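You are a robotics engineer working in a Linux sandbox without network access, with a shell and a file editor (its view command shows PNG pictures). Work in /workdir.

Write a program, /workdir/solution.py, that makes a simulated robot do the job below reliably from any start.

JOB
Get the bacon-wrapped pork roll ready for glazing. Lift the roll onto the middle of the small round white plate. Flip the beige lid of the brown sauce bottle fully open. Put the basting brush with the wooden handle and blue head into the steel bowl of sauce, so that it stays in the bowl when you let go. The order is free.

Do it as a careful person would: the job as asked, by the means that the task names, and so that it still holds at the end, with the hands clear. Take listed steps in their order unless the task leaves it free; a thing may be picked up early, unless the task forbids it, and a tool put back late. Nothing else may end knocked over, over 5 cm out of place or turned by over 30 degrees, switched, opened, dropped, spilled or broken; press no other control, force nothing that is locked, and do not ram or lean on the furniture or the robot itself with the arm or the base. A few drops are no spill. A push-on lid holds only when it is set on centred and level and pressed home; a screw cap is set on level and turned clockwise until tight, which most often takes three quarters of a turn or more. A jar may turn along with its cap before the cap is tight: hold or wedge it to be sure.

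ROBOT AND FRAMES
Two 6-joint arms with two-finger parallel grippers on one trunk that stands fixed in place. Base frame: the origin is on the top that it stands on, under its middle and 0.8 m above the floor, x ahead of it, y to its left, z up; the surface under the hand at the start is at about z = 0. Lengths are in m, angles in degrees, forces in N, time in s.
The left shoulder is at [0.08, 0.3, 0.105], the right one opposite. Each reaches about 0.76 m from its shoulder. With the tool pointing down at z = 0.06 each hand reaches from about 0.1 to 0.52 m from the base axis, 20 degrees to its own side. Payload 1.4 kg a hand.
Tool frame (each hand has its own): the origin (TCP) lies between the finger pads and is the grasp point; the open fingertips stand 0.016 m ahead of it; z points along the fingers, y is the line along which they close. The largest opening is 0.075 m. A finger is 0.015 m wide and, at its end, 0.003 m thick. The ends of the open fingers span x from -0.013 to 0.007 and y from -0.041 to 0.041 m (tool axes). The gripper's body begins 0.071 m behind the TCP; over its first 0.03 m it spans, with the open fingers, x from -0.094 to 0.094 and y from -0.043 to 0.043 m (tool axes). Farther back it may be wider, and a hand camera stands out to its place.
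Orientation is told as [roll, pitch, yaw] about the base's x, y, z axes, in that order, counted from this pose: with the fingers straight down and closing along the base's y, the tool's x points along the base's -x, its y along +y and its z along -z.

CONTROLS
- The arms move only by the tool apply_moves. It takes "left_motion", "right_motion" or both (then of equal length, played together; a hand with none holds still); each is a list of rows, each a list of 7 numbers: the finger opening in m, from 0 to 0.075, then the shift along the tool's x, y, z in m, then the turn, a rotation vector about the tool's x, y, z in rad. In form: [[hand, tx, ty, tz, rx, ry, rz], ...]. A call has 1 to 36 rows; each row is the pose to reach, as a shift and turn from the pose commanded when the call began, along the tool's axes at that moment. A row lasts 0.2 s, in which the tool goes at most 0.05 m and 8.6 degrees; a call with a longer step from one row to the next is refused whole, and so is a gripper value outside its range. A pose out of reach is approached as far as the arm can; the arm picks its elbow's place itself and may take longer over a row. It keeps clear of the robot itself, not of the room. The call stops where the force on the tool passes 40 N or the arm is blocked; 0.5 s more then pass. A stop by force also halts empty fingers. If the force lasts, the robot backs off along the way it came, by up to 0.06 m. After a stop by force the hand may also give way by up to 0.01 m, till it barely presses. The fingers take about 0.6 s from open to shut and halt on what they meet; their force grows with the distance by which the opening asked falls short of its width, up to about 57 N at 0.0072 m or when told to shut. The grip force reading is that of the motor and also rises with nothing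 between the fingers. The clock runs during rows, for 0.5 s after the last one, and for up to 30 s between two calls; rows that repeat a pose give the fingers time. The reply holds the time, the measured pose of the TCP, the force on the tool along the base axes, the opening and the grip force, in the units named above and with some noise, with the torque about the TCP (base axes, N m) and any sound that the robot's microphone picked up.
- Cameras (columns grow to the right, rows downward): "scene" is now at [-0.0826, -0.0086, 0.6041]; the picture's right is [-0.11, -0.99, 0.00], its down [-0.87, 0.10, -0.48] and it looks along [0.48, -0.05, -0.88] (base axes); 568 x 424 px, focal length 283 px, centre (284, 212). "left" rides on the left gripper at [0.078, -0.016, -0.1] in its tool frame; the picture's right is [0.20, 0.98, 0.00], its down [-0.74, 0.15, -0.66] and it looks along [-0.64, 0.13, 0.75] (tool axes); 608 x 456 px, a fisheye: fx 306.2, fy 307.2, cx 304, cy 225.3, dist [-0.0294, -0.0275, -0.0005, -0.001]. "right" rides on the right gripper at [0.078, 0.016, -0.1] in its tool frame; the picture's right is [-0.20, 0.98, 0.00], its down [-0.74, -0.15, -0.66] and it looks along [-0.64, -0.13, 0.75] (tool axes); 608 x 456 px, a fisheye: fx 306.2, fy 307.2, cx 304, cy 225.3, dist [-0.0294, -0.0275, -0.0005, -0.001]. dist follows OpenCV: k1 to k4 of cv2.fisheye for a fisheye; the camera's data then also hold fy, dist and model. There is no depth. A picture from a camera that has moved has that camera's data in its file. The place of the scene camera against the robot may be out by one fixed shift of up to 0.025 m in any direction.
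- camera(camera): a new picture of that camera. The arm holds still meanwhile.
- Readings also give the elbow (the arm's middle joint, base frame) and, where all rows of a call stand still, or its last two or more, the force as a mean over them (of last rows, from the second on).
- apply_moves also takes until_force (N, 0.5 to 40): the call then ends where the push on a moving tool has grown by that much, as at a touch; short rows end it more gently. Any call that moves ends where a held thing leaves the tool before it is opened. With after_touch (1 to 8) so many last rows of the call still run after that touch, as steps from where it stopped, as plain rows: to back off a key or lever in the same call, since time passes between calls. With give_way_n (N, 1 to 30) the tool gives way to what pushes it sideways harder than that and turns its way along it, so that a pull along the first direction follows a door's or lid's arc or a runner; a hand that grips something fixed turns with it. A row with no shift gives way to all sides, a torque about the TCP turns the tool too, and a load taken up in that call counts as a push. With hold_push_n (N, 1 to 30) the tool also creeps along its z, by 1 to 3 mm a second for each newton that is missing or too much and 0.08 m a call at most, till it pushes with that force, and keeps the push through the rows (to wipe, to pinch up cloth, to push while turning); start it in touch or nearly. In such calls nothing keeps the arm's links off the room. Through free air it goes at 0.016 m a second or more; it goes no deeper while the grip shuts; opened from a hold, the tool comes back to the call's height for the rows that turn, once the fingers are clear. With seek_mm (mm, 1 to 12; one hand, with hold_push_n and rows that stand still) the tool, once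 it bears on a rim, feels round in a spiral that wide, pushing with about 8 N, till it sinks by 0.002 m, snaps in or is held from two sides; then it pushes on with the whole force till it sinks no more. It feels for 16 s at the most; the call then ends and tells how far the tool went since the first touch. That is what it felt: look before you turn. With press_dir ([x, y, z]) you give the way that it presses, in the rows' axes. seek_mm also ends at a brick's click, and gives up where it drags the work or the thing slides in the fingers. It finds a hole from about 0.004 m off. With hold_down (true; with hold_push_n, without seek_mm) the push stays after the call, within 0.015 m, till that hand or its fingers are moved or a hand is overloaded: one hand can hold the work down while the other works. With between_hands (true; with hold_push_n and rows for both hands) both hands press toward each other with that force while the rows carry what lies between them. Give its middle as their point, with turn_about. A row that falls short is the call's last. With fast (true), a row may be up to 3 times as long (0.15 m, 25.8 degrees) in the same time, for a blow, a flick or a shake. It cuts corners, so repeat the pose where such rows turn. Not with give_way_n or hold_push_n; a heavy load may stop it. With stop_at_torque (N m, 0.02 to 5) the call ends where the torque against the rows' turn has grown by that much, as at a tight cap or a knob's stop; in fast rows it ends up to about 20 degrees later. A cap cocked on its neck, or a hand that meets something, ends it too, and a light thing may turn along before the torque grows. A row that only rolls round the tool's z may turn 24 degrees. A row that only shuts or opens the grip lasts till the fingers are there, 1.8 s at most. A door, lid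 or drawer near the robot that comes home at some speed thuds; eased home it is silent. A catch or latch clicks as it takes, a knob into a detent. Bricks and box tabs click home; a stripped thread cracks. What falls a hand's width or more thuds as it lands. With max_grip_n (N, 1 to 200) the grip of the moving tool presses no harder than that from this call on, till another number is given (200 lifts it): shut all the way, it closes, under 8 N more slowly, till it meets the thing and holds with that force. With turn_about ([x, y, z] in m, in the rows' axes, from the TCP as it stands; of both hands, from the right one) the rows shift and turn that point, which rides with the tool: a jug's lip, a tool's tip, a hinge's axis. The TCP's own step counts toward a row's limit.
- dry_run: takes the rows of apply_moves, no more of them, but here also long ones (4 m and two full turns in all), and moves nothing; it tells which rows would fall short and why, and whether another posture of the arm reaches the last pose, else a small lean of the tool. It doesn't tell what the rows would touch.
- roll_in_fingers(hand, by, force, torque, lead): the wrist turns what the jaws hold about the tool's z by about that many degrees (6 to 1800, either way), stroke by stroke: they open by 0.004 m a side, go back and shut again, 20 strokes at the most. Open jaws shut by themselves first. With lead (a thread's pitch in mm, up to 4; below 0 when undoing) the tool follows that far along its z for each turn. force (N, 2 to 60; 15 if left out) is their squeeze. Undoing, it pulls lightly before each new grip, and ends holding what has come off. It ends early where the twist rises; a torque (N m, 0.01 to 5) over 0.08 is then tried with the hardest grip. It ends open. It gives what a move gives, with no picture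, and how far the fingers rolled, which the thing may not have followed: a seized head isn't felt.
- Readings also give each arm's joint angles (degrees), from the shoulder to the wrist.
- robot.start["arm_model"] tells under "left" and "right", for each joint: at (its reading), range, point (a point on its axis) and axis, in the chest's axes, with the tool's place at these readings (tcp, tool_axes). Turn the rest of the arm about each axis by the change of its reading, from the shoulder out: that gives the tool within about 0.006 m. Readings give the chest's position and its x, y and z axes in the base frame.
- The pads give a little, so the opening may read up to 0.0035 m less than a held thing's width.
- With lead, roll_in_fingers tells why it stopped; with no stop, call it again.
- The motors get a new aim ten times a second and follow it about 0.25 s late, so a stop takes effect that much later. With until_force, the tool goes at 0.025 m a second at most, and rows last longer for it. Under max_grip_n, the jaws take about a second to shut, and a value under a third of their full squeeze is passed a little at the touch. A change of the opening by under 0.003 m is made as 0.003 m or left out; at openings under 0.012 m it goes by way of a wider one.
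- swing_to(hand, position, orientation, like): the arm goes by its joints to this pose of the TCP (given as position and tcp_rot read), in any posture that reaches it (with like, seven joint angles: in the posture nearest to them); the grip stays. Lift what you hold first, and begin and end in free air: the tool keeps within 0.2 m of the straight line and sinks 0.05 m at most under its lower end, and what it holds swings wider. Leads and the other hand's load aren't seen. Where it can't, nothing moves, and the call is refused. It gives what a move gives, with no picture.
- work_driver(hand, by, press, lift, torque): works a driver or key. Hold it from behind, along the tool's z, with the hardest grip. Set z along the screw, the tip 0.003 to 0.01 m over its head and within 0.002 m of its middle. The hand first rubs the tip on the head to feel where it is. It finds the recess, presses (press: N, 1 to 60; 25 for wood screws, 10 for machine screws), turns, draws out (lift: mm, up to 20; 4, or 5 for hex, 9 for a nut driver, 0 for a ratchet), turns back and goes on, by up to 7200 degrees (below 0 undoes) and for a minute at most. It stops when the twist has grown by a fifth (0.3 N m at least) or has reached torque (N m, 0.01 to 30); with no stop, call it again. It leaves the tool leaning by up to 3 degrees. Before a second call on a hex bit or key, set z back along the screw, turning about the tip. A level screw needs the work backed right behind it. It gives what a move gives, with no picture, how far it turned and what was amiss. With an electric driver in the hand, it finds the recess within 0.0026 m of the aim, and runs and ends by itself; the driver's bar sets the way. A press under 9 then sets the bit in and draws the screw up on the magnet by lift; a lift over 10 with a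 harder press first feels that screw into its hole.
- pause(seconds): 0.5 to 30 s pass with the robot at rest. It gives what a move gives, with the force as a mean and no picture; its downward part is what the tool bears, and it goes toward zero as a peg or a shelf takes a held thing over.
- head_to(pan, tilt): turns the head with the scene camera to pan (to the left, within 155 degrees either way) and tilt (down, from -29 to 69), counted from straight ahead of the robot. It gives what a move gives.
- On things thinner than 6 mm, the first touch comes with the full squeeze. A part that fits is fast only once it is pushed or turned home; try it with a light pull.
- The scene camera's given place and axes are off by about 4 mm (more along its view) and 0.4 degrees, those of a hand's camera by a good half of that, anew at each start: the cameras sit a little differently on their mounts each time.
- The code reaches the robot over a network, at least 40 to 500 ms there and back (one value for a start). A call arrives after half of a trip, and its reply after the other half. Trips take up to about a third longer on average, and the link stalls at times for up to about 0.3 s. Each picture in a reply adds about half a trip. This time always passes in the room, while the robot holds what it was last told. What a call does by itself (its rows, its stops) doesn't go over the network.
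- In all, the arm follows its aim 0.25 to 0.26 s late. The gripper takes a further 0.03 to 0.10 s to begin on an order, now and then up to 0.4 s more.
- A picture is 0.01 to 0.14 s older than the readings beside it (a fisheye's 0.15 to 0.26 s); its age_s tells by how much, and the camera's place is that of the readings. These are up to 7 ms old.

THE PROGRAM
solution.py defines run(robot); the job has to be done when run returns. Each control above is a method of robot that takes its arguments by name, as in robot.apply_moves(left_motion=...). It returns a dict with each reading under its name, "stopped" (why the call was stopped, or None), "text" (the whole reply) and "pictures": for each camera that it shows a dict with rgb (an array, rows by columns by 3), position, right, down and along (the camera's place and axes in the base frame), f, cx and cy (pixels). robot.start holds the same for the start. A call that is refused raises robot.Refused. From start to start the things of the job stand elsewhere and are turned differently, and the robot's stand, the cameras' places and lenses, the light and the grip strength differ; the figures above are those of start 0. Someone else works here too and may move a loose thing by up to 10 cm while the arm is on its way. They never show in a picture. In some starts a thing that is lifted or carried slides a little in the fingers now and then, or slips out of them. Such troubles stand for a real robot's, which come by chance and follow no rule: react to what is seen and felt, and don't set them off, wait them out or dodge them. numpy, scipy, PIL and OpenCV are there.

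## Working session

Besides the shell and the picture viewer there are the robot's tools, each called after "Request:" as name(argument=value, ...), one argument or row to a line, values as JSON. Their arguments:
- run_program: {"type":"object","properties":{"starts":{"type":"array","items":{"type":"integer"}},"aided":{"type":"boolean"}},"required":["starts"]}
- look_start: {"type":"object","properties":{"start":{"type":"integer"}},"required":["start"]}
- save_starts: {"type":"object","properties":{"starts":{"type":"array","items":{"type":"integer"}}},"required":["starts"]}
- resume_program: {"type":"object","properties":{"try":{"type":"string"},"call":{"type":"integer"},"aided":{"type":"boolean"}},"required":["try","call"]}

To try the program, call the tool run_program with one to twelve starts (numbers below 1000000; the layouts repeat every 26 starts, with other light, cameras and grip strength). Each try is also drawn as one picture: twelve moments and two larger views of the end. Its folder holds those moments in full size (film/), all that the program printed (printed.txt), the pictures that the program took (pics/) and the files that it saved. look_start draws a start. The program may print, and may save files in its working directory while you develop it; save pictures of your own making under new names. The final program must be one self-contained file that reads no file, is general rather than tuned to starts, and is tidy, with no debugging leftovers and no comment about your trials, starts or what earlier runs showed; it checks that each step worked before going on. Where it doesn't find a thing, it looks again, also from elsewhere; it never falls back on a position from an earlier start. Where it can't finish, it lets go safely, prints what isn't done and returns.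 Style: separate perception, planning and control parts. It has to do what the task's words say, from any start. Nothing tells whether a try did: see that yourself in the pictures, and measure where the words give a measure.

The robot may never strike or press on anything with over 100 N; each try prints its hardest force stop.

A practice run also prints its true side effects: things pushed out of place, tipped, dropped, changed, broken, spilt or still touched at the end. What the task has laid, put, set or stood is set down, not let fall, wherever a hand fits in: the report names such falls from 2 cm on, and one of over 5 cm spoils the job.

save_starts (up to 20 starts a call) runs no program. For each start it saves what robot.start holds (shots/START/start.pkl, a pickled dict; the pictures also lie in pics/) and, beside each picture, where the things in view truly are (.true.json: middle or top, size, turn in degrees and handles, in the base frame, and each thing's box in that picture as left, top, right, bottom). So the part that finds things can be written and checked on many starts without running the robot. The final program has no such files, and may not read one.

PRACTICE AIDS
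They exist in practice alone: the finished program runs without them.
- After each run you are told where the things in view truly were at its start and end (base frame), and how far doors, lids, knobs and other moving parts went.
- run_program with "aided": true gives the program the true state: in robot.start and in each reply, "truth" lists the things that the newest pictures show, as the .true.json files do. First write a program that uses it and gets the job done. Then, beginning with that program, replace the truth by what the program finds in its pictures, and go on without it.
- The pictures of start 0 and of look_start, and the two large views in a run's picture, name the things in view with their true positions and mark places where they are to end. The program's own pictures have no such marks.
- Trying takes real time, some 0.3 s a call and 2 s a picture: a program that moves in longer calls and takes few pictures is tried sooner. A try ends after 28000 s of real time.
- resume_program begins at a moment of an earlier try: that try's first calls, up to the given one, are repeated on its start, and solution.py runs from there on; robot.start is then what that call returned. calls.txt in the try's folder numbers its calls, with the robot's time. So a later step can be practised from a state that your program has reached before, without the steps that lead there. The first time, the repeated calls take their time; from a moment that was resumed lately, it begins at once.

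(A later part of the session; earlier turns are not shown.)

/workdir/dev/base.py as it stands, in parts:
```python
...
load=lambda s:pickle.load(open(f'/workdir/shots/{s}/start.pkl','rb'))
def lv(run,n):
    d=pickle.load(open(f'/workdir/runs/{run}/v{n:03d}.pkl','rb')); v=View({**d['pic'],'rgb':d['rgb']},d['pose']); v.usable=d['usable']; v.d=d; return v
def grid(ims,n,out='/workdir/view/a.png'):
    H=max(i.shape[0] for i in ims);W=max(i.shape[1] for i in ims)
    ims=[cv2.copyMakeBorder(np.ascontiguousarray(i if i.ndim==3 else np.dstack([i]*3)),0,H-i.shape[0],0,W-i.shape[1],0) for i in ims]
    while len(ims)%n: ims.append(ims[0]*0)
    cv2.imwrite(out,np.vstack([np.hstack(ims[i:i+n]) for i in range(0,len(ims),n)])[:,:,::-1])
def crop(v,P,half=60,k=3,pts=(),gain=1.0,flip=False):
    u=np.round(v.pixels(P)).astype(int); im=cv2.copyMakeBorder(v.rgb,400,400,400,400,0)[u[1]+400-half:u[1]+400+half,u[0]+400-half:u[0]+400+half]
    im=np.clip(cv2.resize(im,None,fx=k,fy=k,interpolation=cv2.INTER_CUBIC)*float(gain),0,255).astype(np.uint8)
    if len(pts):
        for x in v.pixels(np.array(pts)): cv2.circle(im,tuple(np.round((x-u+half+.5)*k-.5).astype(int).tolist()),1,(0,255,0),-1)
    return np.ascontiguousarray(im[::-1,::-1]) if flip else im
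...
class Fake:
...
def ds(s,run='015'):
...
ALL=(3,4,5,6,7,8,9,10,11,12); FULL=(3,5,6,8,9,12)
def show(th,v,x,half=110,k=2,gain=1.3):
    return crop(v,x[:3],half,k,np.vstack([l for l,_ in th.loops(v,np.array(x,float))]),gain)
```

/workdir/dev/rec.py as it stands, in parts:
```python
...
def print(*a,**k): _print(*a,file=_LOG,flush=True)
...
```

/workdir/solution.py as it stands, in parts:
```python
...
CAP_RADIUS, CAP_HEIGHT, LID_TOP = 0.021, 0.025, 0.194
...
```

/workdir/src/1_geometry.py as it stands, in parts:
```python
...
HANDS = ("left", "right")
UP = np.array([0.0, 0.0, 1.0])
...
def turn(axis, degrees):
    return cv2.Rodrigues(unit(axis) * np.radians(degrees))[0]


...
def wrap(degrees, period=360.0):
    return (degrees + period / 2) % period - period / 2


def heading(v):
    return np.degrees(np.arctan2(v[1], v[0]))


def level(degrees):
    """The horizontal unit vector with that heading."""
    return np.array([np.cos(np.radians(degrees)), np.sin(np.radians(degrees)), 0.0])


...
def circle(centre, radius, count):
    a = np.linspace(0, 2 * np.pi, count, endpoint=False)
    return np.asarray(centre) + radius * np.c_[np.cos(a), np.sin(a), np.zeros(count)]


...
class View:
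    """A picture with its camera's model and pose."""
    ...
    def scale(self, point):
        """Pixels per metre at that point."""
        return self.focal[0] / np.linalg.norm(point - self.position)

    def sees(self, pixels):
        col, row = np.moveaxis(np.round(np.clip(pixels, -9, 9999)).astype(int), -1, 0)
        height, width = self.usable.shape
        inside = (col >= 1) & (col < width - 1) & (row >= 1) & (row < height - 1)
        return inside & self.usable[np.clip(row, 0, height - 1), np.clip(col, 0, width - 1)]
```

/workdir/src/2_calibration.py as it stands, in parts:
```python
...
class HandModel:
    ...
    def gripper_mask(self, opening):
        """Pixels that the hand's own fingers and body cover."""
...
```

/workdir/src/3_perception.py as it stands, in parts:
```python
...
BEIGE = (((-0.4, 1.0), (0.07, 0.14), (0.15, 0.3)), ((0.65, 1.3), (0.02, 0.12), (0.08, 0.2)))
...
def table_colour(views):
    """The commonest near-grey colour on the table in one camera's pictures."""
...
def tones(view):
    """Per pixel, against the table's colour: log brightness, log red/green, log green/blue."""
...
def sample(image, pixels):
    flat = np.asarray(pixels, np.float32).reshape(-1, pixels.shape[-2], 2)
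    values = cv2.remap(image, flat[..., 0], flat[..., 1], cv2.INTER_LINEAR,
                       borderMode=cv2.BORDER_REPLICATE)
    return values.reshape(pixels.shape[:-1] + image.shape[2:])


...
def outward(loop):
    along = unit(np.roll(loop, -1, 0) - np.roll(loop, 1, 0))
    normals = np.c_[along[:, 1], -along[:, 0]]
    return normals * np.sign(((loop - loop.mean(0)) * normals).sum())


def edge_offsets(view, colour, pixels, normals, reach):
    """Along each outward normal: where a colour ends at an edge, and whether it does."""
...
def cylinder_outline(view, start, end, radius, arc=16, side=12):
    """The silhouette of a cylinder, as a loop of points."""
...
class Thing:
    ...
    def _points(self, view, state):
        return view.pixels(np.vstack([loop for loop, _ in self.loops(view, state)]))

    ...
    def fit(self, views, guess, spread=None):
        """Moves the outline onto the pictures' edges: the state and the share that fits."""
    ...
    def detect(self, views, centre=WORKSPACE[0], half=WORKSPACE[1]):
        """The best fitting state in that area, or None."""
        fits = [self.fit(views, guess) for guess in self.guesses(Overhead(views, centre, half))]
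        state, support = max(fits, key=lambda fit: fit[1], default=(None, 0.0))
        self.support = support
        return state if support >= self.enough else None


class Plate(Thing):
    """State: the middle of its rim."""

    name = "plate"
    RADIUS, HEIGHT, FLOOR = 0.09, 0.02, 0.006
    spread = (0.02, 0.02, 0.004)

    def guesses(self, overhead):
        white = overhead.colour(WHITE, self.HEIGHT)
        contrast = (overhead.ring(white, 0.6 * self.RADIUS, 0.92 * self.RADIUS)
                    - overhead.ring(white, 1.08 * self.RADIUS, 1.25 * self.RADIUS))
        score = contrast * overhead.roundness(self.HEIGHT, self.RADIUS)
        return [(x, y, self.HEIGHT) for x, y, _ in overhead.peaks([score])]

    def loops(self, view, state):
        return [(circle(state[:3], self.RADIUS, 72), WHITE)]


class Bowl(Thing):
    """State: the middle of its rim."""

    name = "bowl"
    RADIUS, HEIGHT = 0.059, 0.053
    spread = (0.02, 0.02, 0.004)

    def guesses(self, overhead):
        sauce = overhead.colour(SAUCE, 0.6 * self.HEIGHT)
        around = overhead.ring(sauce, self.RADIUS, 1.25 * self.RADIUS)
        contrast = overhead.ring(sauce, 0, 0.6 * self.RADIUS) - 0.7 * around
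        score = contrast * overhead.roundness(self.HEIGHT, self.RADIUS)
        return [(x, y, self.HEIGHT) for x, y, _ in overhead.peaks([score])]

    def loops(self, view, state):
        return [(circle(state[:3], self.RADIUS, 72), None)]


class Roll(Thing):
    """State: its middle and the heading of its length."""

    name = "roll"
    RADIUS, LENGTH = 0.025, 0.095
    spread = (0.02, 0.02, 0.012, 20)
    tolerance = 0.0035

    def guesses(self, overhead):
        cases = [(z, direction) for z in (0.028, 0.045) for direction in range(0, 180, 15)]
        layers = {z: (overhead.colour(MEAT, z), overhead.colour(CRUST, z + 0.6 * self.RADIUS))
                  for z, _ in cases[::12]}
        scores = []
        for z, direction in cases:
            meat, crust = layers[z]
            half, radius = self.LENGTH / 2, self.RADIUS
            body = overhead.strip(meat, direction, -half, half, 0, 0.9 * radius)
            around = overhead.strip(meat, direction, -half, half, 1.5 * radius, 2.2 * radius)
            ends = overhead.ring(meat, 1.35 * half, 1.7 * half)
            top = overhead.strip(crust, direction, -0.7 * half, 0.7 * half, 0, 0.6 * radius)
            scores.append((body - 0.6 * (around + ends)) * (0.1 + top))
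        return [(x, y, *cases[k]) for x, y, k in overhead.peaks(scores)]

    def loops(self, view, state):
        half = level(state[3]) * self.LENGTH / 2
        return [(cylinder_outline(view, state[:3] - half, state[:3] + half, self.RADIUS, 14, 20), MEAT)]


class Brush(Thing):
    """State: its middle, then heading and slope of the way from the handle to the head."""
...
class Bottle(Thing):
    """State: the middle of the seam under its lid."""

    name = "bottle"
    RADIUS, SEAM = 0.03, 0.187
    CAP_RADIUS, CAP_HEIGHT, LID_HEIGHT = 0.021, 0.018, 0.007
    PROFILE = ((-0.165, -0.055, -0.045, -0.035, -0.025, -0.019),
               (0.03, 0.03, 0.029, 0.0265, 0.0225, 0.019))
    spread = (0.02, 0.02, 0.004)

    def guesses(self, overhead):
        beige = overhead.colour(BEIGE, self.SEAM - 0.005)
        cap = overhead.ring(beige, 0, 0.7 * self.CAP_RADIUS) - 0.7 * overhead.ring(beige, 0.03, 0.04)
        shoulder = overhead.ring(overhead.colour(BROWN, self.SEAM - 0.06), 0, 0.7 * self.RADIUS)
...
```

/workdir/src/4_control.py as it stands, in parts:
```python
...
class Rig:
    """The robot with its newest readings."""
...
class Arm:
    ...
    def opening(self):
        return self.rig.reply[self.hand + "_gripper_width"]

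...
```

View /workdir/view/a.png

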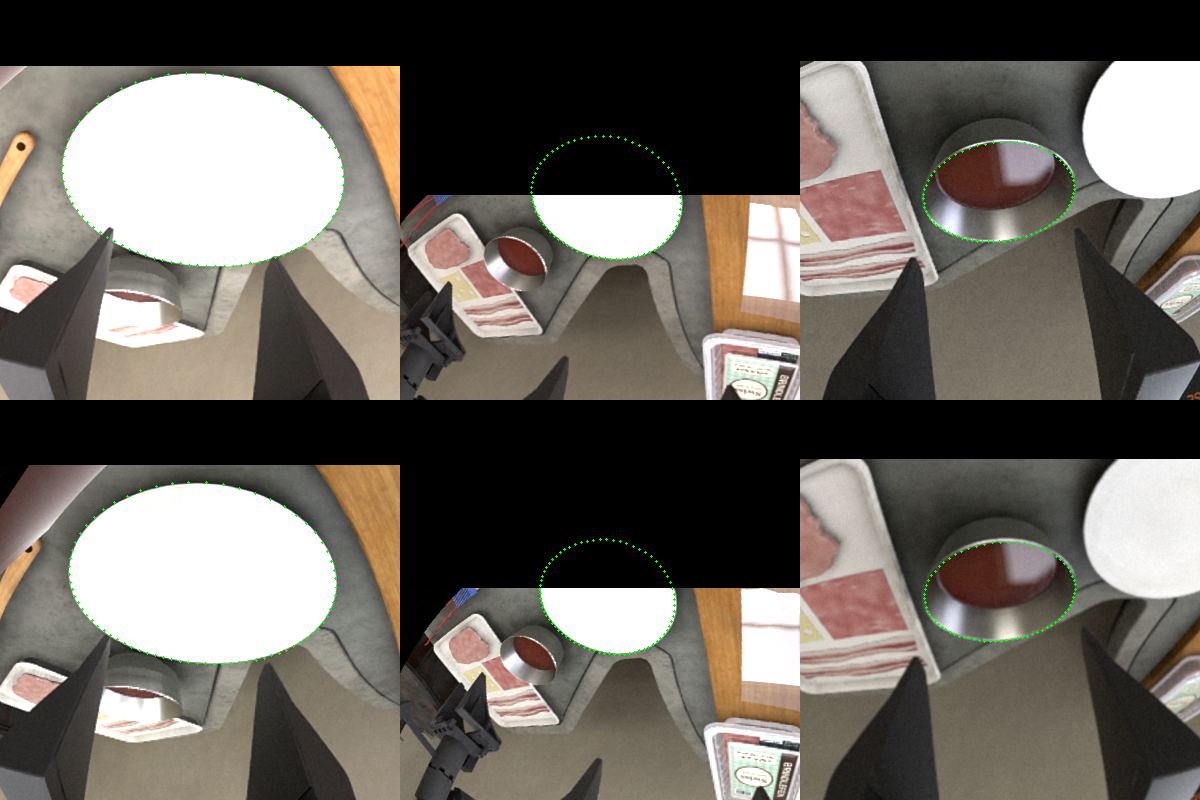

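```bash
cd /workdir && sed -i 's/RADIUS, HEIGHT, FLOOR = 0.09, 0.02, 0.006/RADIUS, HEIGHT, FLOOR = 0.1005, 0.019, 0.006/; s/RADIUS, HEIGHT = 0.059, 0.053/RADIUS, HEIGHT = 0.058, 0.052/' src/3_perception.py && cat > dev/t2.py <<'E'
exec(open('/workdir/dev/base.py').read())
TH=dict(roll=Roll(),plate=Plate(),cap=Bottle(),brush=Brush(),bowl=Bowl())
CL=dict(roll=[14,15,16],plate=[17],cap=[18,19,20,26],brush=[21,22,23],bowl=[24,25])
def f(th,x,T):
    return '   none %.2f'%th.support+' '*14 if x is None else ' '.join('%4.0f'%v for v in [*((x[:3]-T)*1000),*x[3:]])+' (%.2f)'%th.support
for k,th in TH.items():
    print(k)
    for s in FULL:
        V,S,T=ds(s); t=time.time(); o=[]
        for vs in ([S],V[:14]): o.append(f(th,th.detect(vs),T[k]))
        t=time.time()-t
        for n in CL[k]: o.append(f(th,th.detect([V[n]],T[k][:2],(.14,.14)),T[k]))
        print(s,' | '.join(o),round(t,1))
E
python3 dev/t2.py
```

```text
roll
3  -24  -23   23  100 (0.93) |   -8    5   -1   99 (0.72) |   -6    5   -3  102 (0.84) |  -13   11    6   98 (0.75) |  -11   17   18   99 (0.81) 1.6
5  -32  -16   18  101 (0.96) |   -3    5   -7  100 (0.73) |   -2    5   -7  102 (0.87) |   -9   12    2   99 (0.78) |   -6   18   11  100 (0.85) 1.4
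6   -7    5   19  100 (0.94) |   -8   -1   -0   98 (0.75) |   -7   -1   -1  103 (0.87) |  -13    5    7   98 (0.76) |  -12   12   19   98 (0.91) 1.4
8  -26    0   25  100 (0.93) |  -19    2   -0  100 (0.73) |  -15    1   -3  104 (0.88) |  -21    6    4   98 (0.76) |  -19   13   17   99 (0.87) 1.4
9   -6  -31   18  100 (0.93) |   -8   -5   -5   98 (0.76) |   -8   -3   -2  102 (0.79) |  -14    2    5   99 (0.81) |  -12    9   17   99 (0.84) 1.4
12  -25  -11   29  101 (0.99) |    9  -16   -6   96 (0.80) |   12  -14   -6  102 (0.87) |    2   -9    5   97 (0.79) |    2   -1   16   98 (0.79) 1.4
plate
3  -14  -13   30 (1.00) |   -0    2   12 (0.81) |   -2    4   14 (1.00) 0.4
5  -16   -5   18 (1.00) |    2   -1    7 (0.84) |    3    3    9 (1.00) 0.4
6    4   16   21 (1.00) |   -1   -0   16 (0.71) |   -4   -1   18 (1.00) 0.4
8  -13   10   27 (1.00) |  -11   -0   14 (0.80) |  -11   -2   13 (1.00) 0.4
9   -2  -23   33 (1.00) |    3   -2   11 (0.68) |   -4   -5   13 (1.00) 0.4
12  -19   -1   41 (1.00) |   -1  -11   15 (0.70) |    1  -14   16 (0.75) 0.4
cap
3   -9  -12    1 (0.85) |   -0    1   -9 (0.88) |   -3    5   -6 (0.89) |   -2    3   -5 (0.93) |   -4    6   -7 (0.56) |   -1   -2   -5 (0.82) 0.9
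5  -11   -6  -11 (0.80) |    3    0  -13 (0.87) |    2    4   -9 (0.87) |    3    3   -8 (0.92) |    none 0.44               |    0   -2  -11 (0.79) 0.8
6    9   17   -8 (0.82) |   -1   -3   -6 (0.75) |   -4   -0   -4 (0.81) |   -3   -2   -3 (0.92) |   -5    3   -4 (0.63) |    1   -0   -5 (0.80) 0.8
8   -8   11   -2 (0.89) |   -9   -2   -7 (0.75) |   -9   -0   -5 (0.86) |   -8   -1   -5 (0.97) |  -11    0   -5 (0.56) |  -11   -2   -5 (0.81) 0.8
9    9  -22   -7 (0.76) |    1  -14  -13 (0.55) |   -4   -2   -7 (0.84) |   -4   -4   -6 (0.95) |   -5   -1   -5 (0.54) |    4   -1   -7 (0.80) 0.9
12   -6    1   -3 (0.81) |    5   -6   -9 (0.86) |    2   -6   -7 (0.84) |    7   -8   -8 (0.91) |    none 0.34               |    3   -4   -7 (0.83) 0.8
brush
3   -5  -17    2  262   21 (0.98) |   -2    3    2  269    9 (0.64) |    6    2   -6  264   16 (0.95) |    2    2   -1  266   14 (0.96) |    2    3   -1  268   14 (0.97) 4.0
5   -2  -14  -18  265   18 (1.00) |    2    1   -3  269    9 (0.87) |    8   -2  -12  264   16 (0.90) |    2   -1   -5  266   14 (0.94) |   -1   -1   -1  268   12 (1.00) 4.0
6    7   16    2  262   19 (1.00) |   -8   -5    4  268    7 (0.54) |    5    1   -4  263   16 (0.94) |    2    2    0  266   13 (0.96) |    2    3    0  268   14 (0.97) 4.6
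8   -3    5   -3  262   21 (1.00) |  -10    2    4  269    9 (0.84) |   -4    1   -9  263   17 (0.96) |   -9    2   -2  266   14 (0.96) |  -10    2   -1  268   14 (0.97) 4.1
9    8  -25    5  262   21 (1.00) |   -8    1    3  268    9 (0.66) |    6    1   -7  263   16 (0.95) |    3    1   -3  265   14 (0.98) |    2    2   -2  267   14 (0.97) 4.9
12   -8   -4   10  262   20 (0.98) |   -4   -5    5  267   10 (0.88) |    1   -4   -5  261   16 (0.96) |   -1   -3   -3  265   14 (0.96) |   -2   -2   -1  267   14 (0.94) 3.8
bowl
3  -14  -13   19 (0.90) |    4    4   -3 (0.89) |    1    3   -1 (0.89) |    2    3   -2 (0.94) 0.4
5  -14   -7    6 (0.92) |    3   -1   -4 (0.87) |    1   -2   -4 (0.93) |    1   -1   -6 (0.92) 0.4
6    5   14    8 (0.88) |    3    3   -1 (0.92) |    1    1    2 (0.89) |    2    2   -1 (0.96) 0.5
8  -13   10   15 (0.92) |   -7    2   -5 (0.89) |  -10    1   -4 (0.93) |  -10    1   -5 (0.96) 0.4
9    5  -25   15 (0.90) |    3   -1   -5 (0.89) |    1   -2   -3 (0.88) |    2   -2   -6 (0.94) 0.4
12  -15   -2   26 (0.90) |   -1   -8   -2 (0.84) |   -3   -8   -1 (0.85) |   -2   -8   -4 (0.94) 0.5
```

```bash
cd /workdir && cat > dev/t3.py <<'E'
exec(open('/workdir/dev/base.py').read())
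class R2(Roll):
    spread=(.02,.02,.012,20,.01,.02)
    def loops(s,v,x):
        h=level(x[3])*x[5]/2
        return [(cylinder_outline(v,x[:3]-h,x[:3]+h,x[4],14,20),MEAT)]
ims=[]
for s in (3,6,9):
    V,S,T=ds(s); vs=V[:2]+V[14:17]
    x,su=R2().fit(vs,[*T['roll'],100,.025,.095]); x,su=R2().fit(vs,x); print(x-[*T['roll'],0,0,0],su)
    if s==6:
        for v in V[14:17]+[V[1]]: ims.append(show(R2(),v,x,100,1.5 if 0 else 2,1.5)[50:350,50:350] if 0 else crop(v,x[:3],150 if v is V[16] else 75,1 if v is V[16] else 2,R2().loops(v,x)[0][0],1.5))
        b=Brush(); y,su=b.fit(V[21:24]+V[7:14],[*T['brush'],-92,11]); print(y,su)
        for v in V[21:24]: ims.append(show(b,v,y,150,1))
        b=Bottle(); y,su=b.fit(V[18:21]+V[3:7],[*T['cap'][:2],.187]); print(y,su)
        for v in V[18:21]+[V[26],V[4]]: ims.append(crop(v,y-[0,0,.03],150,1,np.vstack([l for l,_ in b.loops(v,y)]),1.3))
grid(ims,4)
E
python3 dev/t3.py
```

```text
[-0.0061  0.0059 -0.0011 99.5839  0.0282  0.0907] 0.851063829787234
[-0.0074 -0.0004  0.0008 99.1262  0.028   0.0897] 0.8398791540785498
[  0.253   -0.1679   0.0219 -91.4811  10.5279] 0.9378238341968912
[0.235  0.1016 0.1911] 0.7698863636363636
[-0.007  -0.0038 -0.0027 99.2148  0.0283  0.0894] 0.8541033434650456
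```

View /workdir/view/a.png

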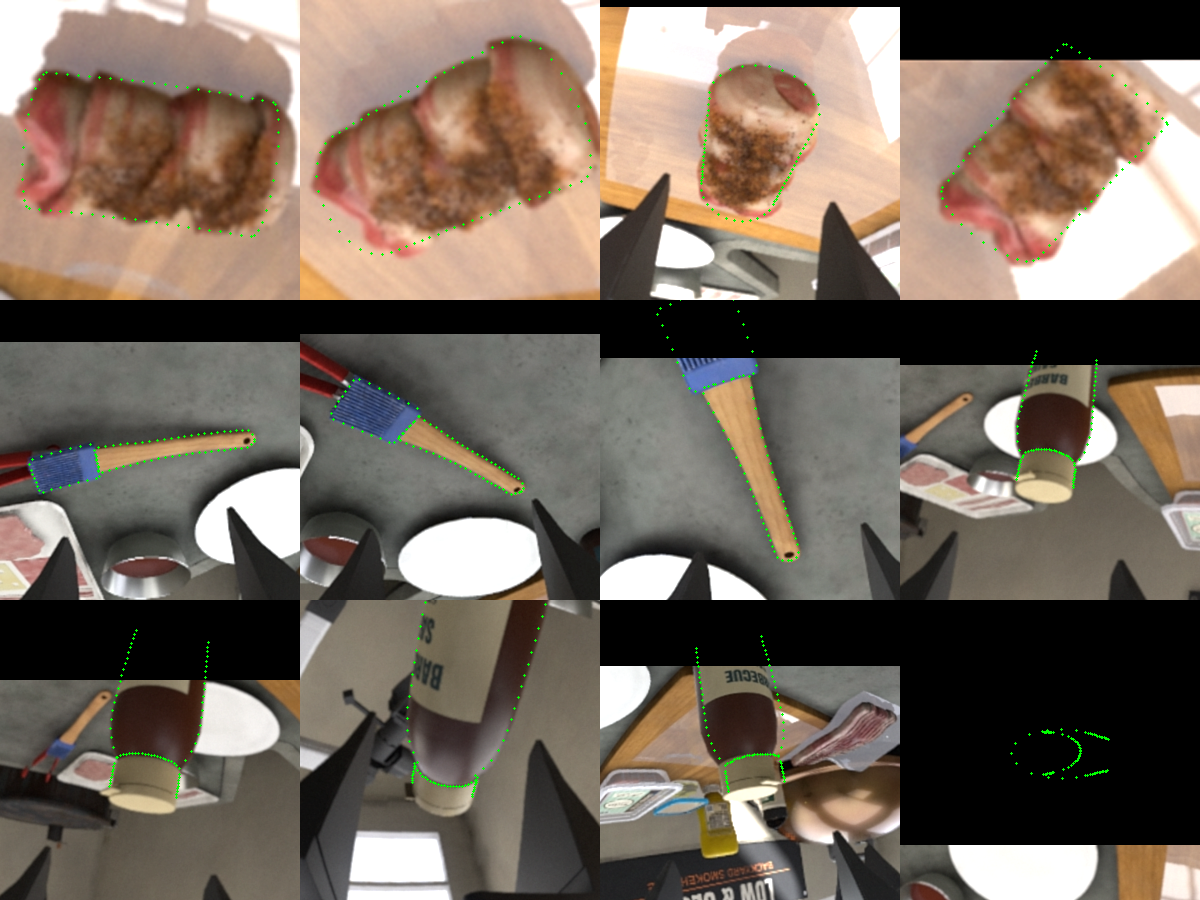

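```bash
cd /workdir && sed -i 's/RADIUS, LENGTH = 0.025, 0.095/RADIUS, LENGTH = 0.028, 0.09/' src/3_perception.py && cat > dev/t4.py <<'E'
exec(open('/workdir/dev/base.py').read())
ims=[]
for s in (6,5):
    V,S,T=ds(s); b=Bottle()
    for v in [V[18],V[19],V[26],S]:
        y,su=b.fit([v],[*T['cap'][:2],.187]); k=1 if v is not S else 2
        ims.append(crop(v,y,50//k,3*k,[],1.3,flip=v is not S))
for n in (8,9,10,14,17,22,24,25):
    v=lv('014_start0',n); ims.append(crop(v,[.235,.098,.2],150,1,[],1.3))
grid(ims,4)
for s in ALL:
    D=pickle.load(open(f'/workdir/runs/015_start{s}/data.pk','rb'))
    for h in HANDS:
        F=np.array([d[3] for d in D if d[0]==h]); print(s,h,np.percentile(np.abs(F),50,axis=0).round(1),np.abs(F).max(0),end='   ')
    print()
E
python3 dev/t4.py; ls runs/014_start0 | tr '\n' ' '
```

```text
calls.txt data.pk film film.png log.txt pics printed.txt solution.py v001.pkl v002.pkl v003.pkl v004.pkl v005.pkl v006.pkl v007.pkl v008.pkl v009.pkl v010.pkl v011.pkl v012.pkl v013.pkl v014.pkl v015.pkl v016.pkl v017.pkl v018.pkl v019.pkl v020.pkl v021.pkl v022.pkl v023.pkl v024.pkl Traceback (most recent call last):
  File "/workdir/dev/t4.py", line 9, in <module>
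    v=lv('014_start0',n); ims.append(crop(v,[.235,.098,.2],150,1,[],1.3))
  File "<string>", line 6, in lv
FileNotFoundError: [Errno 2] No such file or directory: '/workdir/runs/014_start0/v025.pkl'
```

View /workdir/view/a.png

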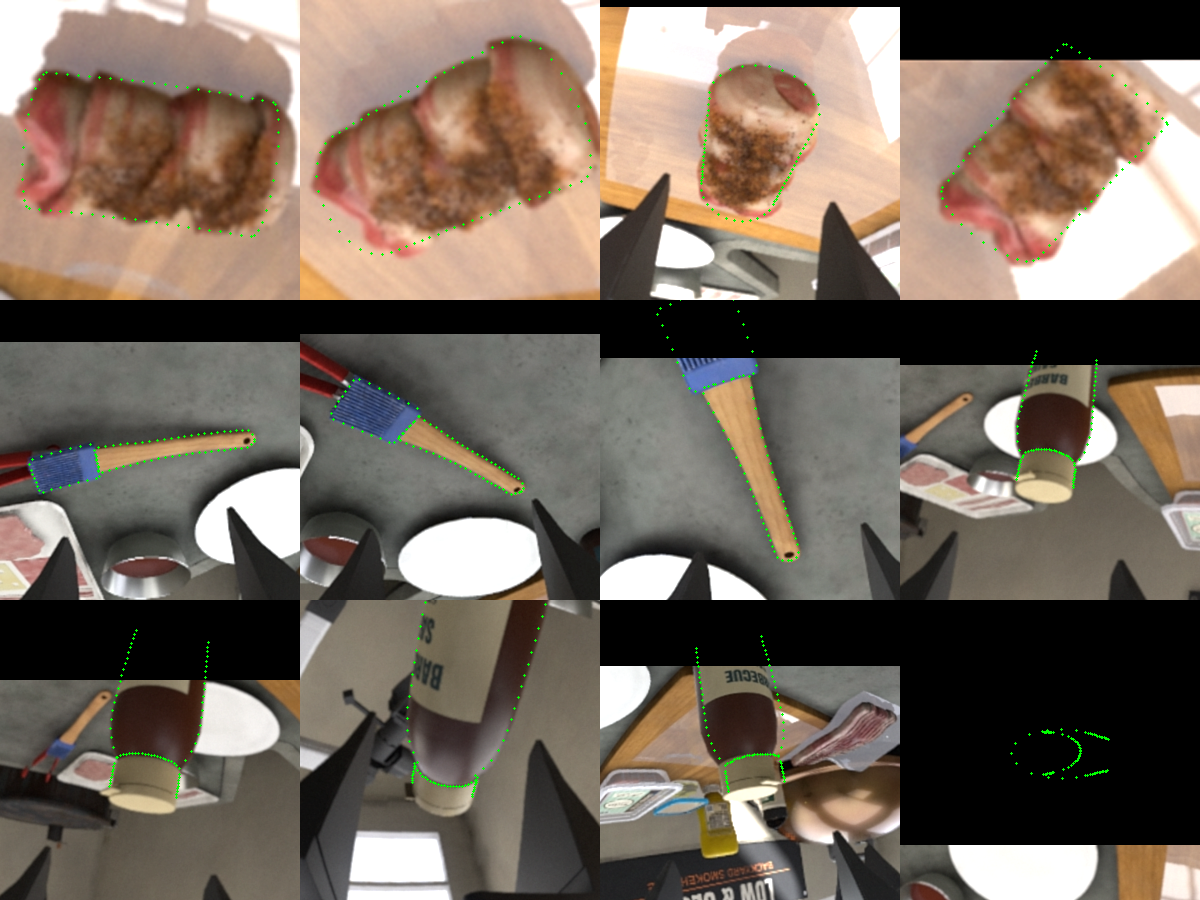

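```bash
cd /workdir && sed -i 's/for n in (8,9,10,14,17,22,24,25)/for n in (3,8,9,14,17,21,23,24)/' dev/t4.py && python3 dev/t4.py
```

```text
3 left [0.9 0.6 1.7] [3.7 1.4 5.1]   3 right [1.  0.6 1.5] [4.2 1.5 3.9]   
4 left [1.5 0.6 2. ] [3.9 1.5 3.8]   4 right [1.1 1.4 1.7] [3.3 1.9 4.2]   
5 left [1.2 0.8 1.9] [4.5 3.9 3.3]   5 right [0.8 0.6 1.4] [4.3 1.9 2.9]   
6 left [1.  0.7 1.7] [4.8 1.4 3.6]   6 right [1.2 0.6 1. ] [2.7 2.7 4.7]   
7 left [0.5 0.8 1.1] [3.1 1.7 3.5]   7 right [1.6 0.7 2. ] [2.9 1.7 3.7]   
8 left [1.1 0.6 1.9] [5.1 3.3 5. ]   8 right [0.8 0.6 1.4] [4.1 1.8 4.6]   
9 left [1.4 0.8 2. ] [3.7 2.2 3.9]   9 right [1.  0.6 1.5] [3.  2.7 3.6]   
10 left [1.2 0.8 0.6] [3.6 1.3 4.1]   10 right [1.  0.5 3.2] [4.1 1.  4.1]   
11 left [0.9 0.6 1.7] [3.1 4.  3.6]   11 right [1.3 0.5 1.9] [5.4 1.5 4.8]   
12 left [0.7 0.6 1.5] [3.6 2.2 3.4]   12 right [0.9 0.6 1.5] [3.9 2.2 3.4]   
```

View /workdir/view/a.png

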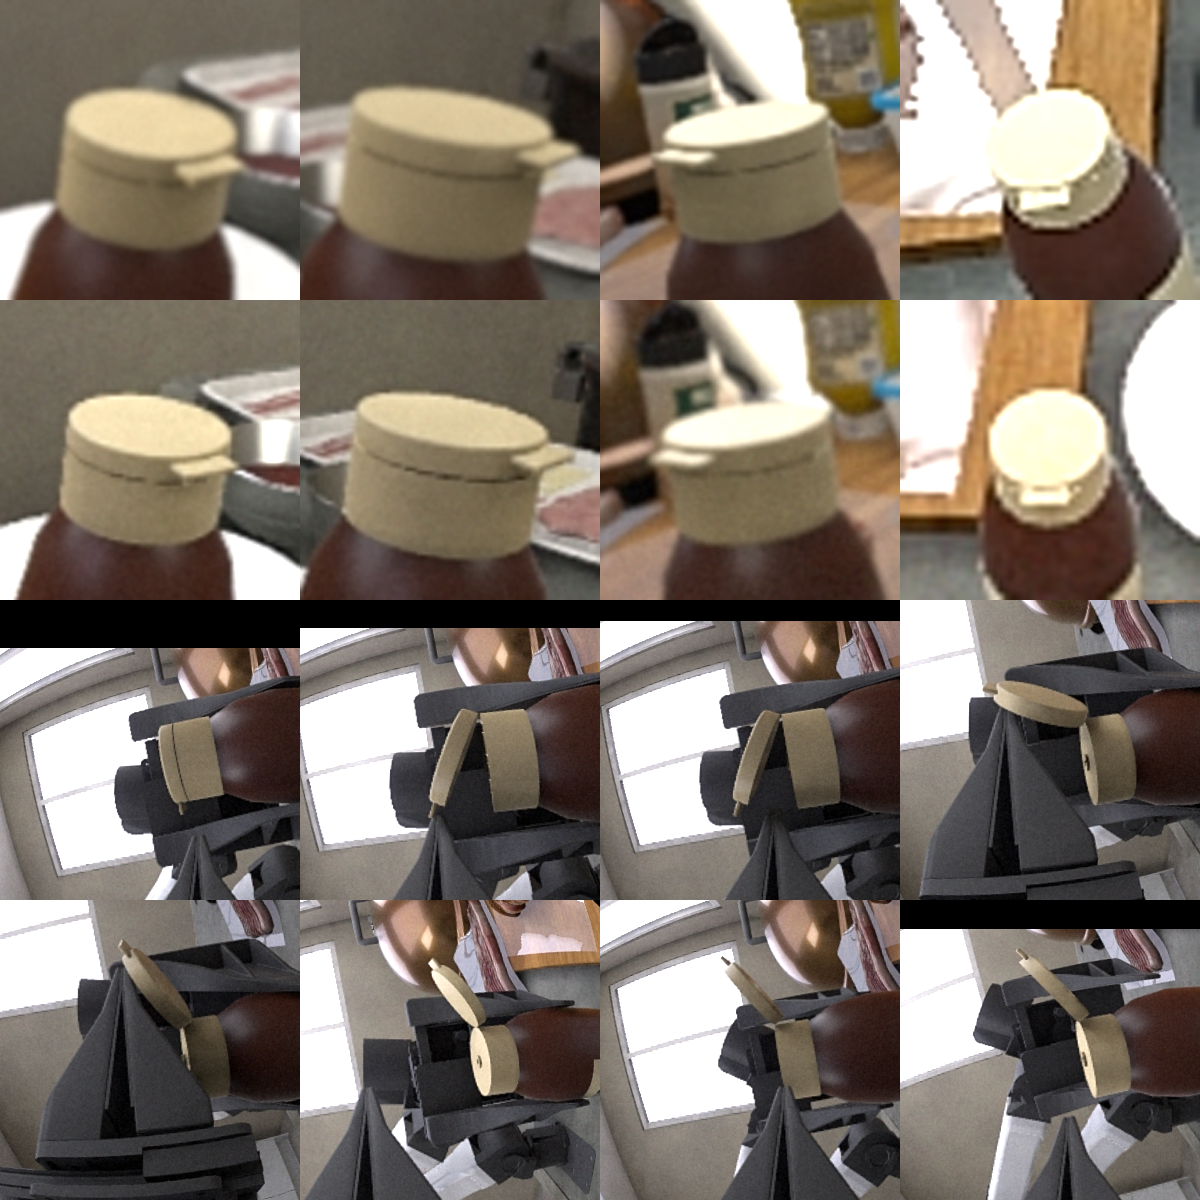

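```bash
cd /workdir && cat >> src/3_perception.py <<'E'

    def tab_scores(self, view):
        """Per degree of heading: is there a patch beside the shut lid that is lit like its top?"""
        seam, support = self.fit([view], self.place, (0.01, 0.01, 0.004))
        if support < self.enough:
            return np.zeros(360)
        top = seam + self.LID_HEIGHT * UP
        shade = np.median(sample(tones(view), view.pixels(circle(top, 0.012, 12))), axis=0)
        patch = np.mgrid[0.0235:0.028:0.002, -0.006:0.007:0.002, 0:1].reshape(3, -1).T
        points = np.array([seam + self.TAB_HEIGHT * UP + patch @ turn(UP, h).T for h in range(360)])
        pixels = view.pixels(points)
        unlike = (sample(tones(view), pixels) - shade) / (0.12, 0.05, 0.05)
        sight = view.position - points
        crossing = points + sight * (self.LID_HEIGHT - self.TAB_HEIGHT) / np.maximum(sight[..., 2:], 1e-3)
        visible = view.sees(pixels) & (np.linalg.norm(crossing - top, axis=-1) > self.CAP_RADIUS + 0.001)
        like = (np.exp(-0.5 * (unlike ** 2).sum(-1)) * visible).sum(1) / (visible.sum(1) + 1)
        return visible.mean(1) * (like - np.maximum(np.roll(like, 45), np.roll(like, -45)))

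    def hinge(self, tab):
        return self.place - self.CAP_RADIUS * level(tab)

    def lid_axes(self, tab, angle):
        """Columns: from the hinge to the tab, along the hinge, out of the lid's top."""
        return turn(UP, tab) @ turn([0, 1, 0], -angle)

    def lid_support(self, view, tab, angle):
        """How well the picture's edges follow the lid at that opening."""
        along, _, normal = self.lid_axes(tab, angle).T
        middle = self.hinge(tab) + self.CAP_RADIUS * along
        outline = cylinder_outline(view, middle, middle + self.LID_HEIGHT * normal, self.CAP_RADIUS, 24, 2)
        pixels = view.pixels(outline)
        reach = max(2.5, 0.003 * view.scale(middle))
        offsets, found = edge_offsets(view, BEIGE, pixels, outward(pixels), reach)
        seen = view.sees(pixels)
        return (found * seen * np.exp(-(2 * offsets / reach) ** 2)).sum() / max(seen.sum(), 25)
E
python3 - <<'E'
s=open('/workdir/src/3_perception.py').read()
s=s.replace("CAP_RADIUS, CAP_HEIGHT, LID_HEIGHT = 0.021, 0.018, 0.007","CAP_RADIUS, CAP_HEIGHT, LID_HEIGHT, TAB_HEIGHT = 0.021, 0.018, 0.007, 0.0045")
open('/workdir/src/3_perception.py','w').write(s)
E
cat > dev/t5.py <<'E'
exec(open('/workdir/dev/base.py').read())
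for s in FULL:
    V,S,T=ds(s); b=Bottle(); o=[]
    for v in [V[18],V[19],V[26],S,V[3],V[5],V[10]]:
        b.state,su=b.fit([v],[*T['cap'][:2],.187]); sc=ndimage.gaussian_filter1d(b.tab_scores(v),4,mode='wrap'); h=sc.argmax()
        o.append('%3d %.2f/%.2f'%(h,sc.max(),sc[np.abs(wrap(np.arange(360)-h))>30].max()))
    print(s,' | '.join(o))
W=[lv('014_start0',n) for n in range(1,25)]
for h in HANDS:
    g=table_colour([v for v in W if v.d['hand']==h]); print(h,g)
    for v in W:
        if v.d['hand']==h: v.grey=g
b=Bottle(); A=np.arange(-10,181,2)
for n,v in enumerate(W,1):
    b.state,su=b.fit([v],[.232,.098,.187]); sc=np.array([b.lid_support(v,180,a) for a in A]); k=sc.argmax()
    t=[t for t in v.d['truth'] if t['name']=='sauce flip lid']
    print(n,v.d['hand'],b.state,round(su,2),A[k],sc[k].round(2),sc[np.abs(A-A[k])>15].max().round(2),t and t[0]['now'])
E
python3 dev/t5.py
```

```text
3 180 0.18/0.00 | 184 0.28/0.02 | 182 0.09/0.02 | 173 0.08/0.04 | 181 0.32/0.09 | 185 0.30/0.00 | 172 0.23/0.03
5 181 0.16/0.00 | 182 0.26/0.04 | 344 0.03/0.01 | 172 0.07/0.04 | 181 0.29/0.04 | 191 0.25/0.00 | 169 0.27/0.07
6 188 0.10/0.00 | 189 0.24/0.02 | 181 0.07/0.00 | 178 0.18/0.06 | 180 0.28/0.05 | 190 0.27/0.08 | 172 0.22/0.02
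8 179 0.13/0.00 | 186 0.25/0.03 | 327 0.08/0.05 | 181 0.13/0.03 | 184 0.30/0.03 | 193 0.28/0.00 | 169 0.32/0.03
9 182 0.16/0.01 | 186 0.17/0.02 | 183 0.09/0.03 |  41 0.10/0.05 | 178 0.26/0.04 | 186 0.25/0.00 | 170 0.21/0.04
12 177 0.24/0.00 | 183 0.19/0.03 | 183 0.12/0.09 | 174 0.13/0.07 |   0 0.00/0.00 | 181 0.26/0.01 | 171 0.21/0.00
left [84.5812 84.8915 84.5311]
right [76.7612 76.8129 76.7833]
1 left [0.228  0.0967 0.1855] 0.89 0 0.48 0.1 -0.0
2 right [0.2252 0.0899 0.1854] 0.81 0 0.65 0.11 -0.0
3 right [0.2244 0.0914 0.1843] 0.81 0 0.55 0.11 -0.0
4 right [0.2272 0.0918 0.1849] 0.83 0 0.56 0.19 0.4
5 right [0.2276 0.0923 0.1857] 0.88 0 0.57 0.19 0.6
6 right [0.2282 0.0916 0.1864] 0.84 0 0.57 0.23 0.8
7 right [0.228  0.0916 0.1865] 0.82 2 0.59 0.2 1.6
8 right [0.2278 0.0918 0.1854] 0.83 28 0.87 0.19 28.0
9 right [0.2268 0.0915 0.1841] 0.85 30 0.71 0.28 29.2
10 right [0.2274 0.0915 0.1845] 0.83 36 0.88 0.32 36.0
11 right [0.2275 0.0911 0.1847] 0.83 54 0.87 0.36 54.7
12 right [0.2276 0.0918 0.1845] 0.79 76 0.85 0.26 74.6
13 right [0.2276 0.092  0.1842] 0.72 94 0.85 0.31 92.3
14 right [0.2278 0.0919 0.1838] 0.79 116 0.86 0.34 114.7
15 right [0.2276 0.0925 0.1836] 0.73 132 0.86 0.37 131.6
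16 right [0.2276 0.0923 0.1839] 0.79 142 0.84 0.27 140.8
17 right [0.2281 0.0904 0.1838] 0.67 150 0.78 0.27 148.8
18 right [0.2283 0.0903 0.1834] 0.76 152 0.76 0.27 150.0
19 right [0.2292 0.0885 0.1832] 0.62 152 0.67 0.24 150.0
20 right [0.2255 0.0941 0.1843] 0.84 152 0.83 0.39 150.0
21 right [0.227  0.0906 0.1854] 0.85 152 0.77 0.36 150.0
22 left [0.2308 0.0947 0.1905] 0.58 156 0.46 0.27 150.0
23 right [0.2251 0.0922 0.1839] 0.78 152 0.75 0.23 150.0
24 right [0.2271 0.0925 0.1842] 0.74 152 0.84 0.38 150.0
```

```bash
cd /workdir && cat > dev/t5.py <<'E'
exec(open('/workdir/dev/base.py').read())
D=[ds(s) for s in FULL]
for th in (.0035,.0045,.0055,.0065):
  Bottle.TAB_HEIGHT=th; print(th)
  for V,S,T in D[:4]:
    b=Bottle(); o=[]
    for v in [V[18],V[19],V[26],S,V[3],V[5],V[10]]:
        b.state,su=b.fit([v],[*T['cap'][:2],.187]); sc=ndimage.gaussian_filter1d(b.tab_scores(v),4,mode='wrap'); h=sc.argmax()
        o.append('%3d %.2f/%.2f'%(h,sc.max(),sc[np.abs(wrap(np.arange(360)-h))>30].max()))
    print('  ',' | '.join(o))
ims=[]
for V,S,T in D[1:3]:
    for v in [V[19],V[26],V[5],V[10]]:
        b=Bottle(); b.state,su=b.fit([v],[*T['cap'][:2],.187]); c=b.state
        pts=np.vstack([circle(c+[0,0,.007],.021,30),c+[[-.029,.008,.0045],[-.029,-.008,.0045],[-.0195,.008,.0045],[-.0195,-.008,.0045]],b.loops(v,c)[1][0]])
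        ims.append(crop(v,c,37 if v is V[5] or v is V[10] else 50,4 if v is V[5] or v is V[10] else 3,pts,1.2,flip=True))
W=[lv('012_start0',n) for n in range(1,29)]
for h in HANDS:
    g=table_colour([v for v in W if v.d['hand']==h]); print(h,g)
    for v in W:
        if v.d['hand']==h: v.grey=g
M=Rig(Fake(0)).models
for n in (3,4,5,6,7,12,13,16,17,18,22,25,26,27,28):
    v=W[n-1]; v.usable=View({**v.d['pic'],'rgb':v.rgb}).usable&~M[v.d['hand']].gripper_mask({3:.075,12:.075,13:.075,26:.04,27:.04,28:.04}.get(n,.049 if n<15 else .0165))
    if n<15:
        t=[t for t in v.d['truth'] if t['name'].startswith('bacon-w')][0]; th=Roll(); c=np.array(t['corners']); g=[*(np.array(t['centre'])+[-.012,0,0]),heading(c[1]+c[2]-c[0]-c[3])]
    else:
        t=[t for t in v.d['truth'] if t['name']=='pastry brush']
        if not t: continue
        t=t[0]; th=Brush(); g=[*(np.array(t['centre'])+[-.013,-.005,-.003]),t['yaw'],t['tilt']*np.sign(t['centre'][2]-t['handles'][0][2])]
    x,su=th.fit([v],g); print(n,np.array(g),(x-g)*([1000]*3+[1]*(len(g)-3)),round(su,2),'tool',v.d['tool'][1].T@(x[:3]-v.d['tool'][0]))
    if n in(4,6,7,13,17,25,27,28):
        im=v.rgb.copy(); im[~v.usable]//=2
        for u in th._points(v,x): cv2.circle(im,tuple(np.round(np.clip(u,-99,999)).astype(int).tolist()),2,(0,255,0),-1)
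        ims.append(cv2.resize(im[:,76:532],(300,300),interpolation=cv2.INTER_AREA))
grid(ims,4)
E
python3 dev/t5.py
```

```text
0.0035
   195 0.05/0.00 | 196 0.19/0.02 | 298 0.00/0.00 | 169 0.04/0.02 | 185 0.31/0.09 | 192 0.27/0.00 | 165 0.27/0.01
   197 0.03/0.00 | 189 0.17/0.03 | 337 0.00/0.00 | 166 0.03/0.02 | 185 0.29/0.04 | 198 0.24/0.00 | 163 0.30/0.03
   199 0.03/0.00 | 203 0.20/0.02 | 161 0.00/0.00 |  21 0.09/0.08 | 183 0.27/0.05 | 196 0.24/0.00 | 163 0.29/0.01
   195 0.02/0.00 | 196 0.19/0.02 | 324 0.26/0.01 | 180 0.07/0.01 | 188 0.30/0.03 | 202 0.31/0.00 | 164 0.35/0.02
0.0045
   180 0.18/0.00 | 184 0.28/0.02 | 182 0.09/0.02 | 173 0.08/0.04 | 181 0.32/0.09 | 185 0.30/0.00 | 172 0.23/0.03
   181 0.16/0.00 | 182 0.26/0.04 | 344 0.03/0.01 | 172 0.07/0.04 | 181 0.29/0.04 | 191 0.25/0.00 | 169 0.27/0.07
   188 0.10/0.00 | 189 0.24/0.02 | 181 0.07/0.00 | 178 0.18/0.06 | 180 0.28/0.05 | 190 0.27/0.08 | 172 0.22/0.02
   179 0.13/0.00 | 186 0.25/0.03 | 327 0.08/0.05 | 181 0.13/0.03 | 184 0.30/0.03 | 193 0.28/0.00 | 169 0.32/0.03
0.0055
   177 0.36/0.00 | 176 0.43/0.03 | 188 0.24/0.07 | 175 0.12/0.02 | 175 0.37/0.10 | 179 0.39/0.00 | 178 0.24/0.04
   177 0.37/0.00 | 173 0.43/0.04 | 182 0.15/0.14 | 178 0.14/0.06 | 176 0.32/0.04 | 184 0.28/0.00 | 175 0.27/0.08
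   181 0.24/0.00 | 179 0.37/0.03 | 187 0.23/0.02 | 177 0.27/0.11 | 177 0.31/0.05 | 184 0.33/0.14 | 177 0.25/0.06
   176 0.28/0.00 | 177 0.35/0.04 | 186 0.22/0.13 | 181 0.19/0.02 | 178 0.31/0.03 | 187 0.31/0.03 | 175 0.31/0.07
0.0065
   174 0.47/0.00 | 171 0.51/0.03 |   9 0.21/0.15 | 176 0.16/0.01 | 174 0.43/0.10 | 175 0.48/0.00 | 184 0.27/0.07
   175 0.49/0.00 | 169 0.47/0.06 |   3 0.25/0.20 | 177 0.18/0.01 | 172 0.38/0.05 | 177 0.36/0.00 | 180 0.28/0.04
   177 0.36/0.01 | 171 0.46/0.04 |  29 0.15/0.15 | 180 0.35/0.06 | 174 0.35/0.06 | 179 0.40/0.12 | 182 0.27/0.10
   174 0.34/0.00 | 171 0.38/0.07 | 190 0.20/0.18 | 179 0.27/0.02 | 173 0.38/0.04 | 180 0.37/0.06 | 182 0.34/0.05
left [103.6275 104.3658 104.0761]
right [103.7299 103.0786 103.5474]
3 [  0.426    0.284    0.043  100.3048] [-3.5584 -2.3114 -3.0896 -2.5724] 0.8 tool [ 0.0028 -0.0063  0.0048]
4 [  0.43     0.285    0.044  103.9678] [ 1.8042 -3.5494 -9.1625  3.1133] 0.92 tool [0.0029 0.0041 0.0089]
5 [  0.429    0.285    0.087  103.9678] [ 4.2758 -3.1795 -8.7751  5.0182] 0.88 tool [0.0047 0.005  0.0126]
6 [  0.371   -0.017    0.088  124.5522] [ 4.1042 -2.6204 -7.9107  5.1394] 0.75 tool [0.0031 0.0064 0.0138]
7 [  0.371   -0.017    0.034  124.5522] [  5.5935  -3.8623 -10.555    6.7801] 0.6 tool [0.0018 0.0073 0.0171]
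12 [  0.372   -0.02     0.029  122.5175] [ 1.1162 -4.1046 -7.4828  3.0569] 0.79 tool [-0.0032  0.001   0.0016]
13 [  0.372   -0.02     0.029  122.2622] [ 0.1557 -5.5857 -8.1373  0.522 ] 0.79 tool [-0.0052 -0.0018  0.0802]
16 [  0.241  -0.176   0.019 -93.     11.   ] [-3.8031 -1.1294 -0.4333 -0.9009  2.4273] 0.97 tool [ 0.0393  0.001  -0.004 ]
17 [  0.242  -0.177   0.094 -92.      8.   ] [-2.4673  0.6787 -0.3649 -0.7618  2.6241] 0.97 tool [ 0.0395  0.0002 -0.0008]
18 [   0.454   -0.109    0.143 -110.     -31.   ] [ 0.5523  2.2084 -2.5741 -0.0699  1.995 ] 0.9 tool [ 0.0391  0.0007 -0.0024]
22 [   0.446   -0.132    0.065 -110.     -30.   ] [-1.4577  0.5243 -3.2892 -1.8254  3.9582] 0.92 tool [ 0.0395  0.0002 -0.0015]
25 [   0.443   -0.139    0.059 -110.     -31.   ] [-0.9259 -0.2287 -2.4608 -1.3545  3.575 ] 0.92 tool [ 0.039   0.0003 -0.0019]
26 [   0.445   -0.138    0.055 -110.     -28.   ] [-1.6698  1.1127 -3.1945 -1.2645  3.3437] 0.74 tool [ 0.0396 -0.0005  0.0031]
27 [   0.445   -0.138    0.055 -110.     -28.   ] [-1.8774 -0.21   -2.2845 -1.5048  6.2648] 0.9 tool [0.0387 0.0011 0.062 ]
28 [   0.445   -0.138    0.055 -110.     -28.   ] [  7.181    3.0138 -10.7305   2.8824  -3.9542] 0.8 tool [0.0135 0.1634 0.2305]
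```

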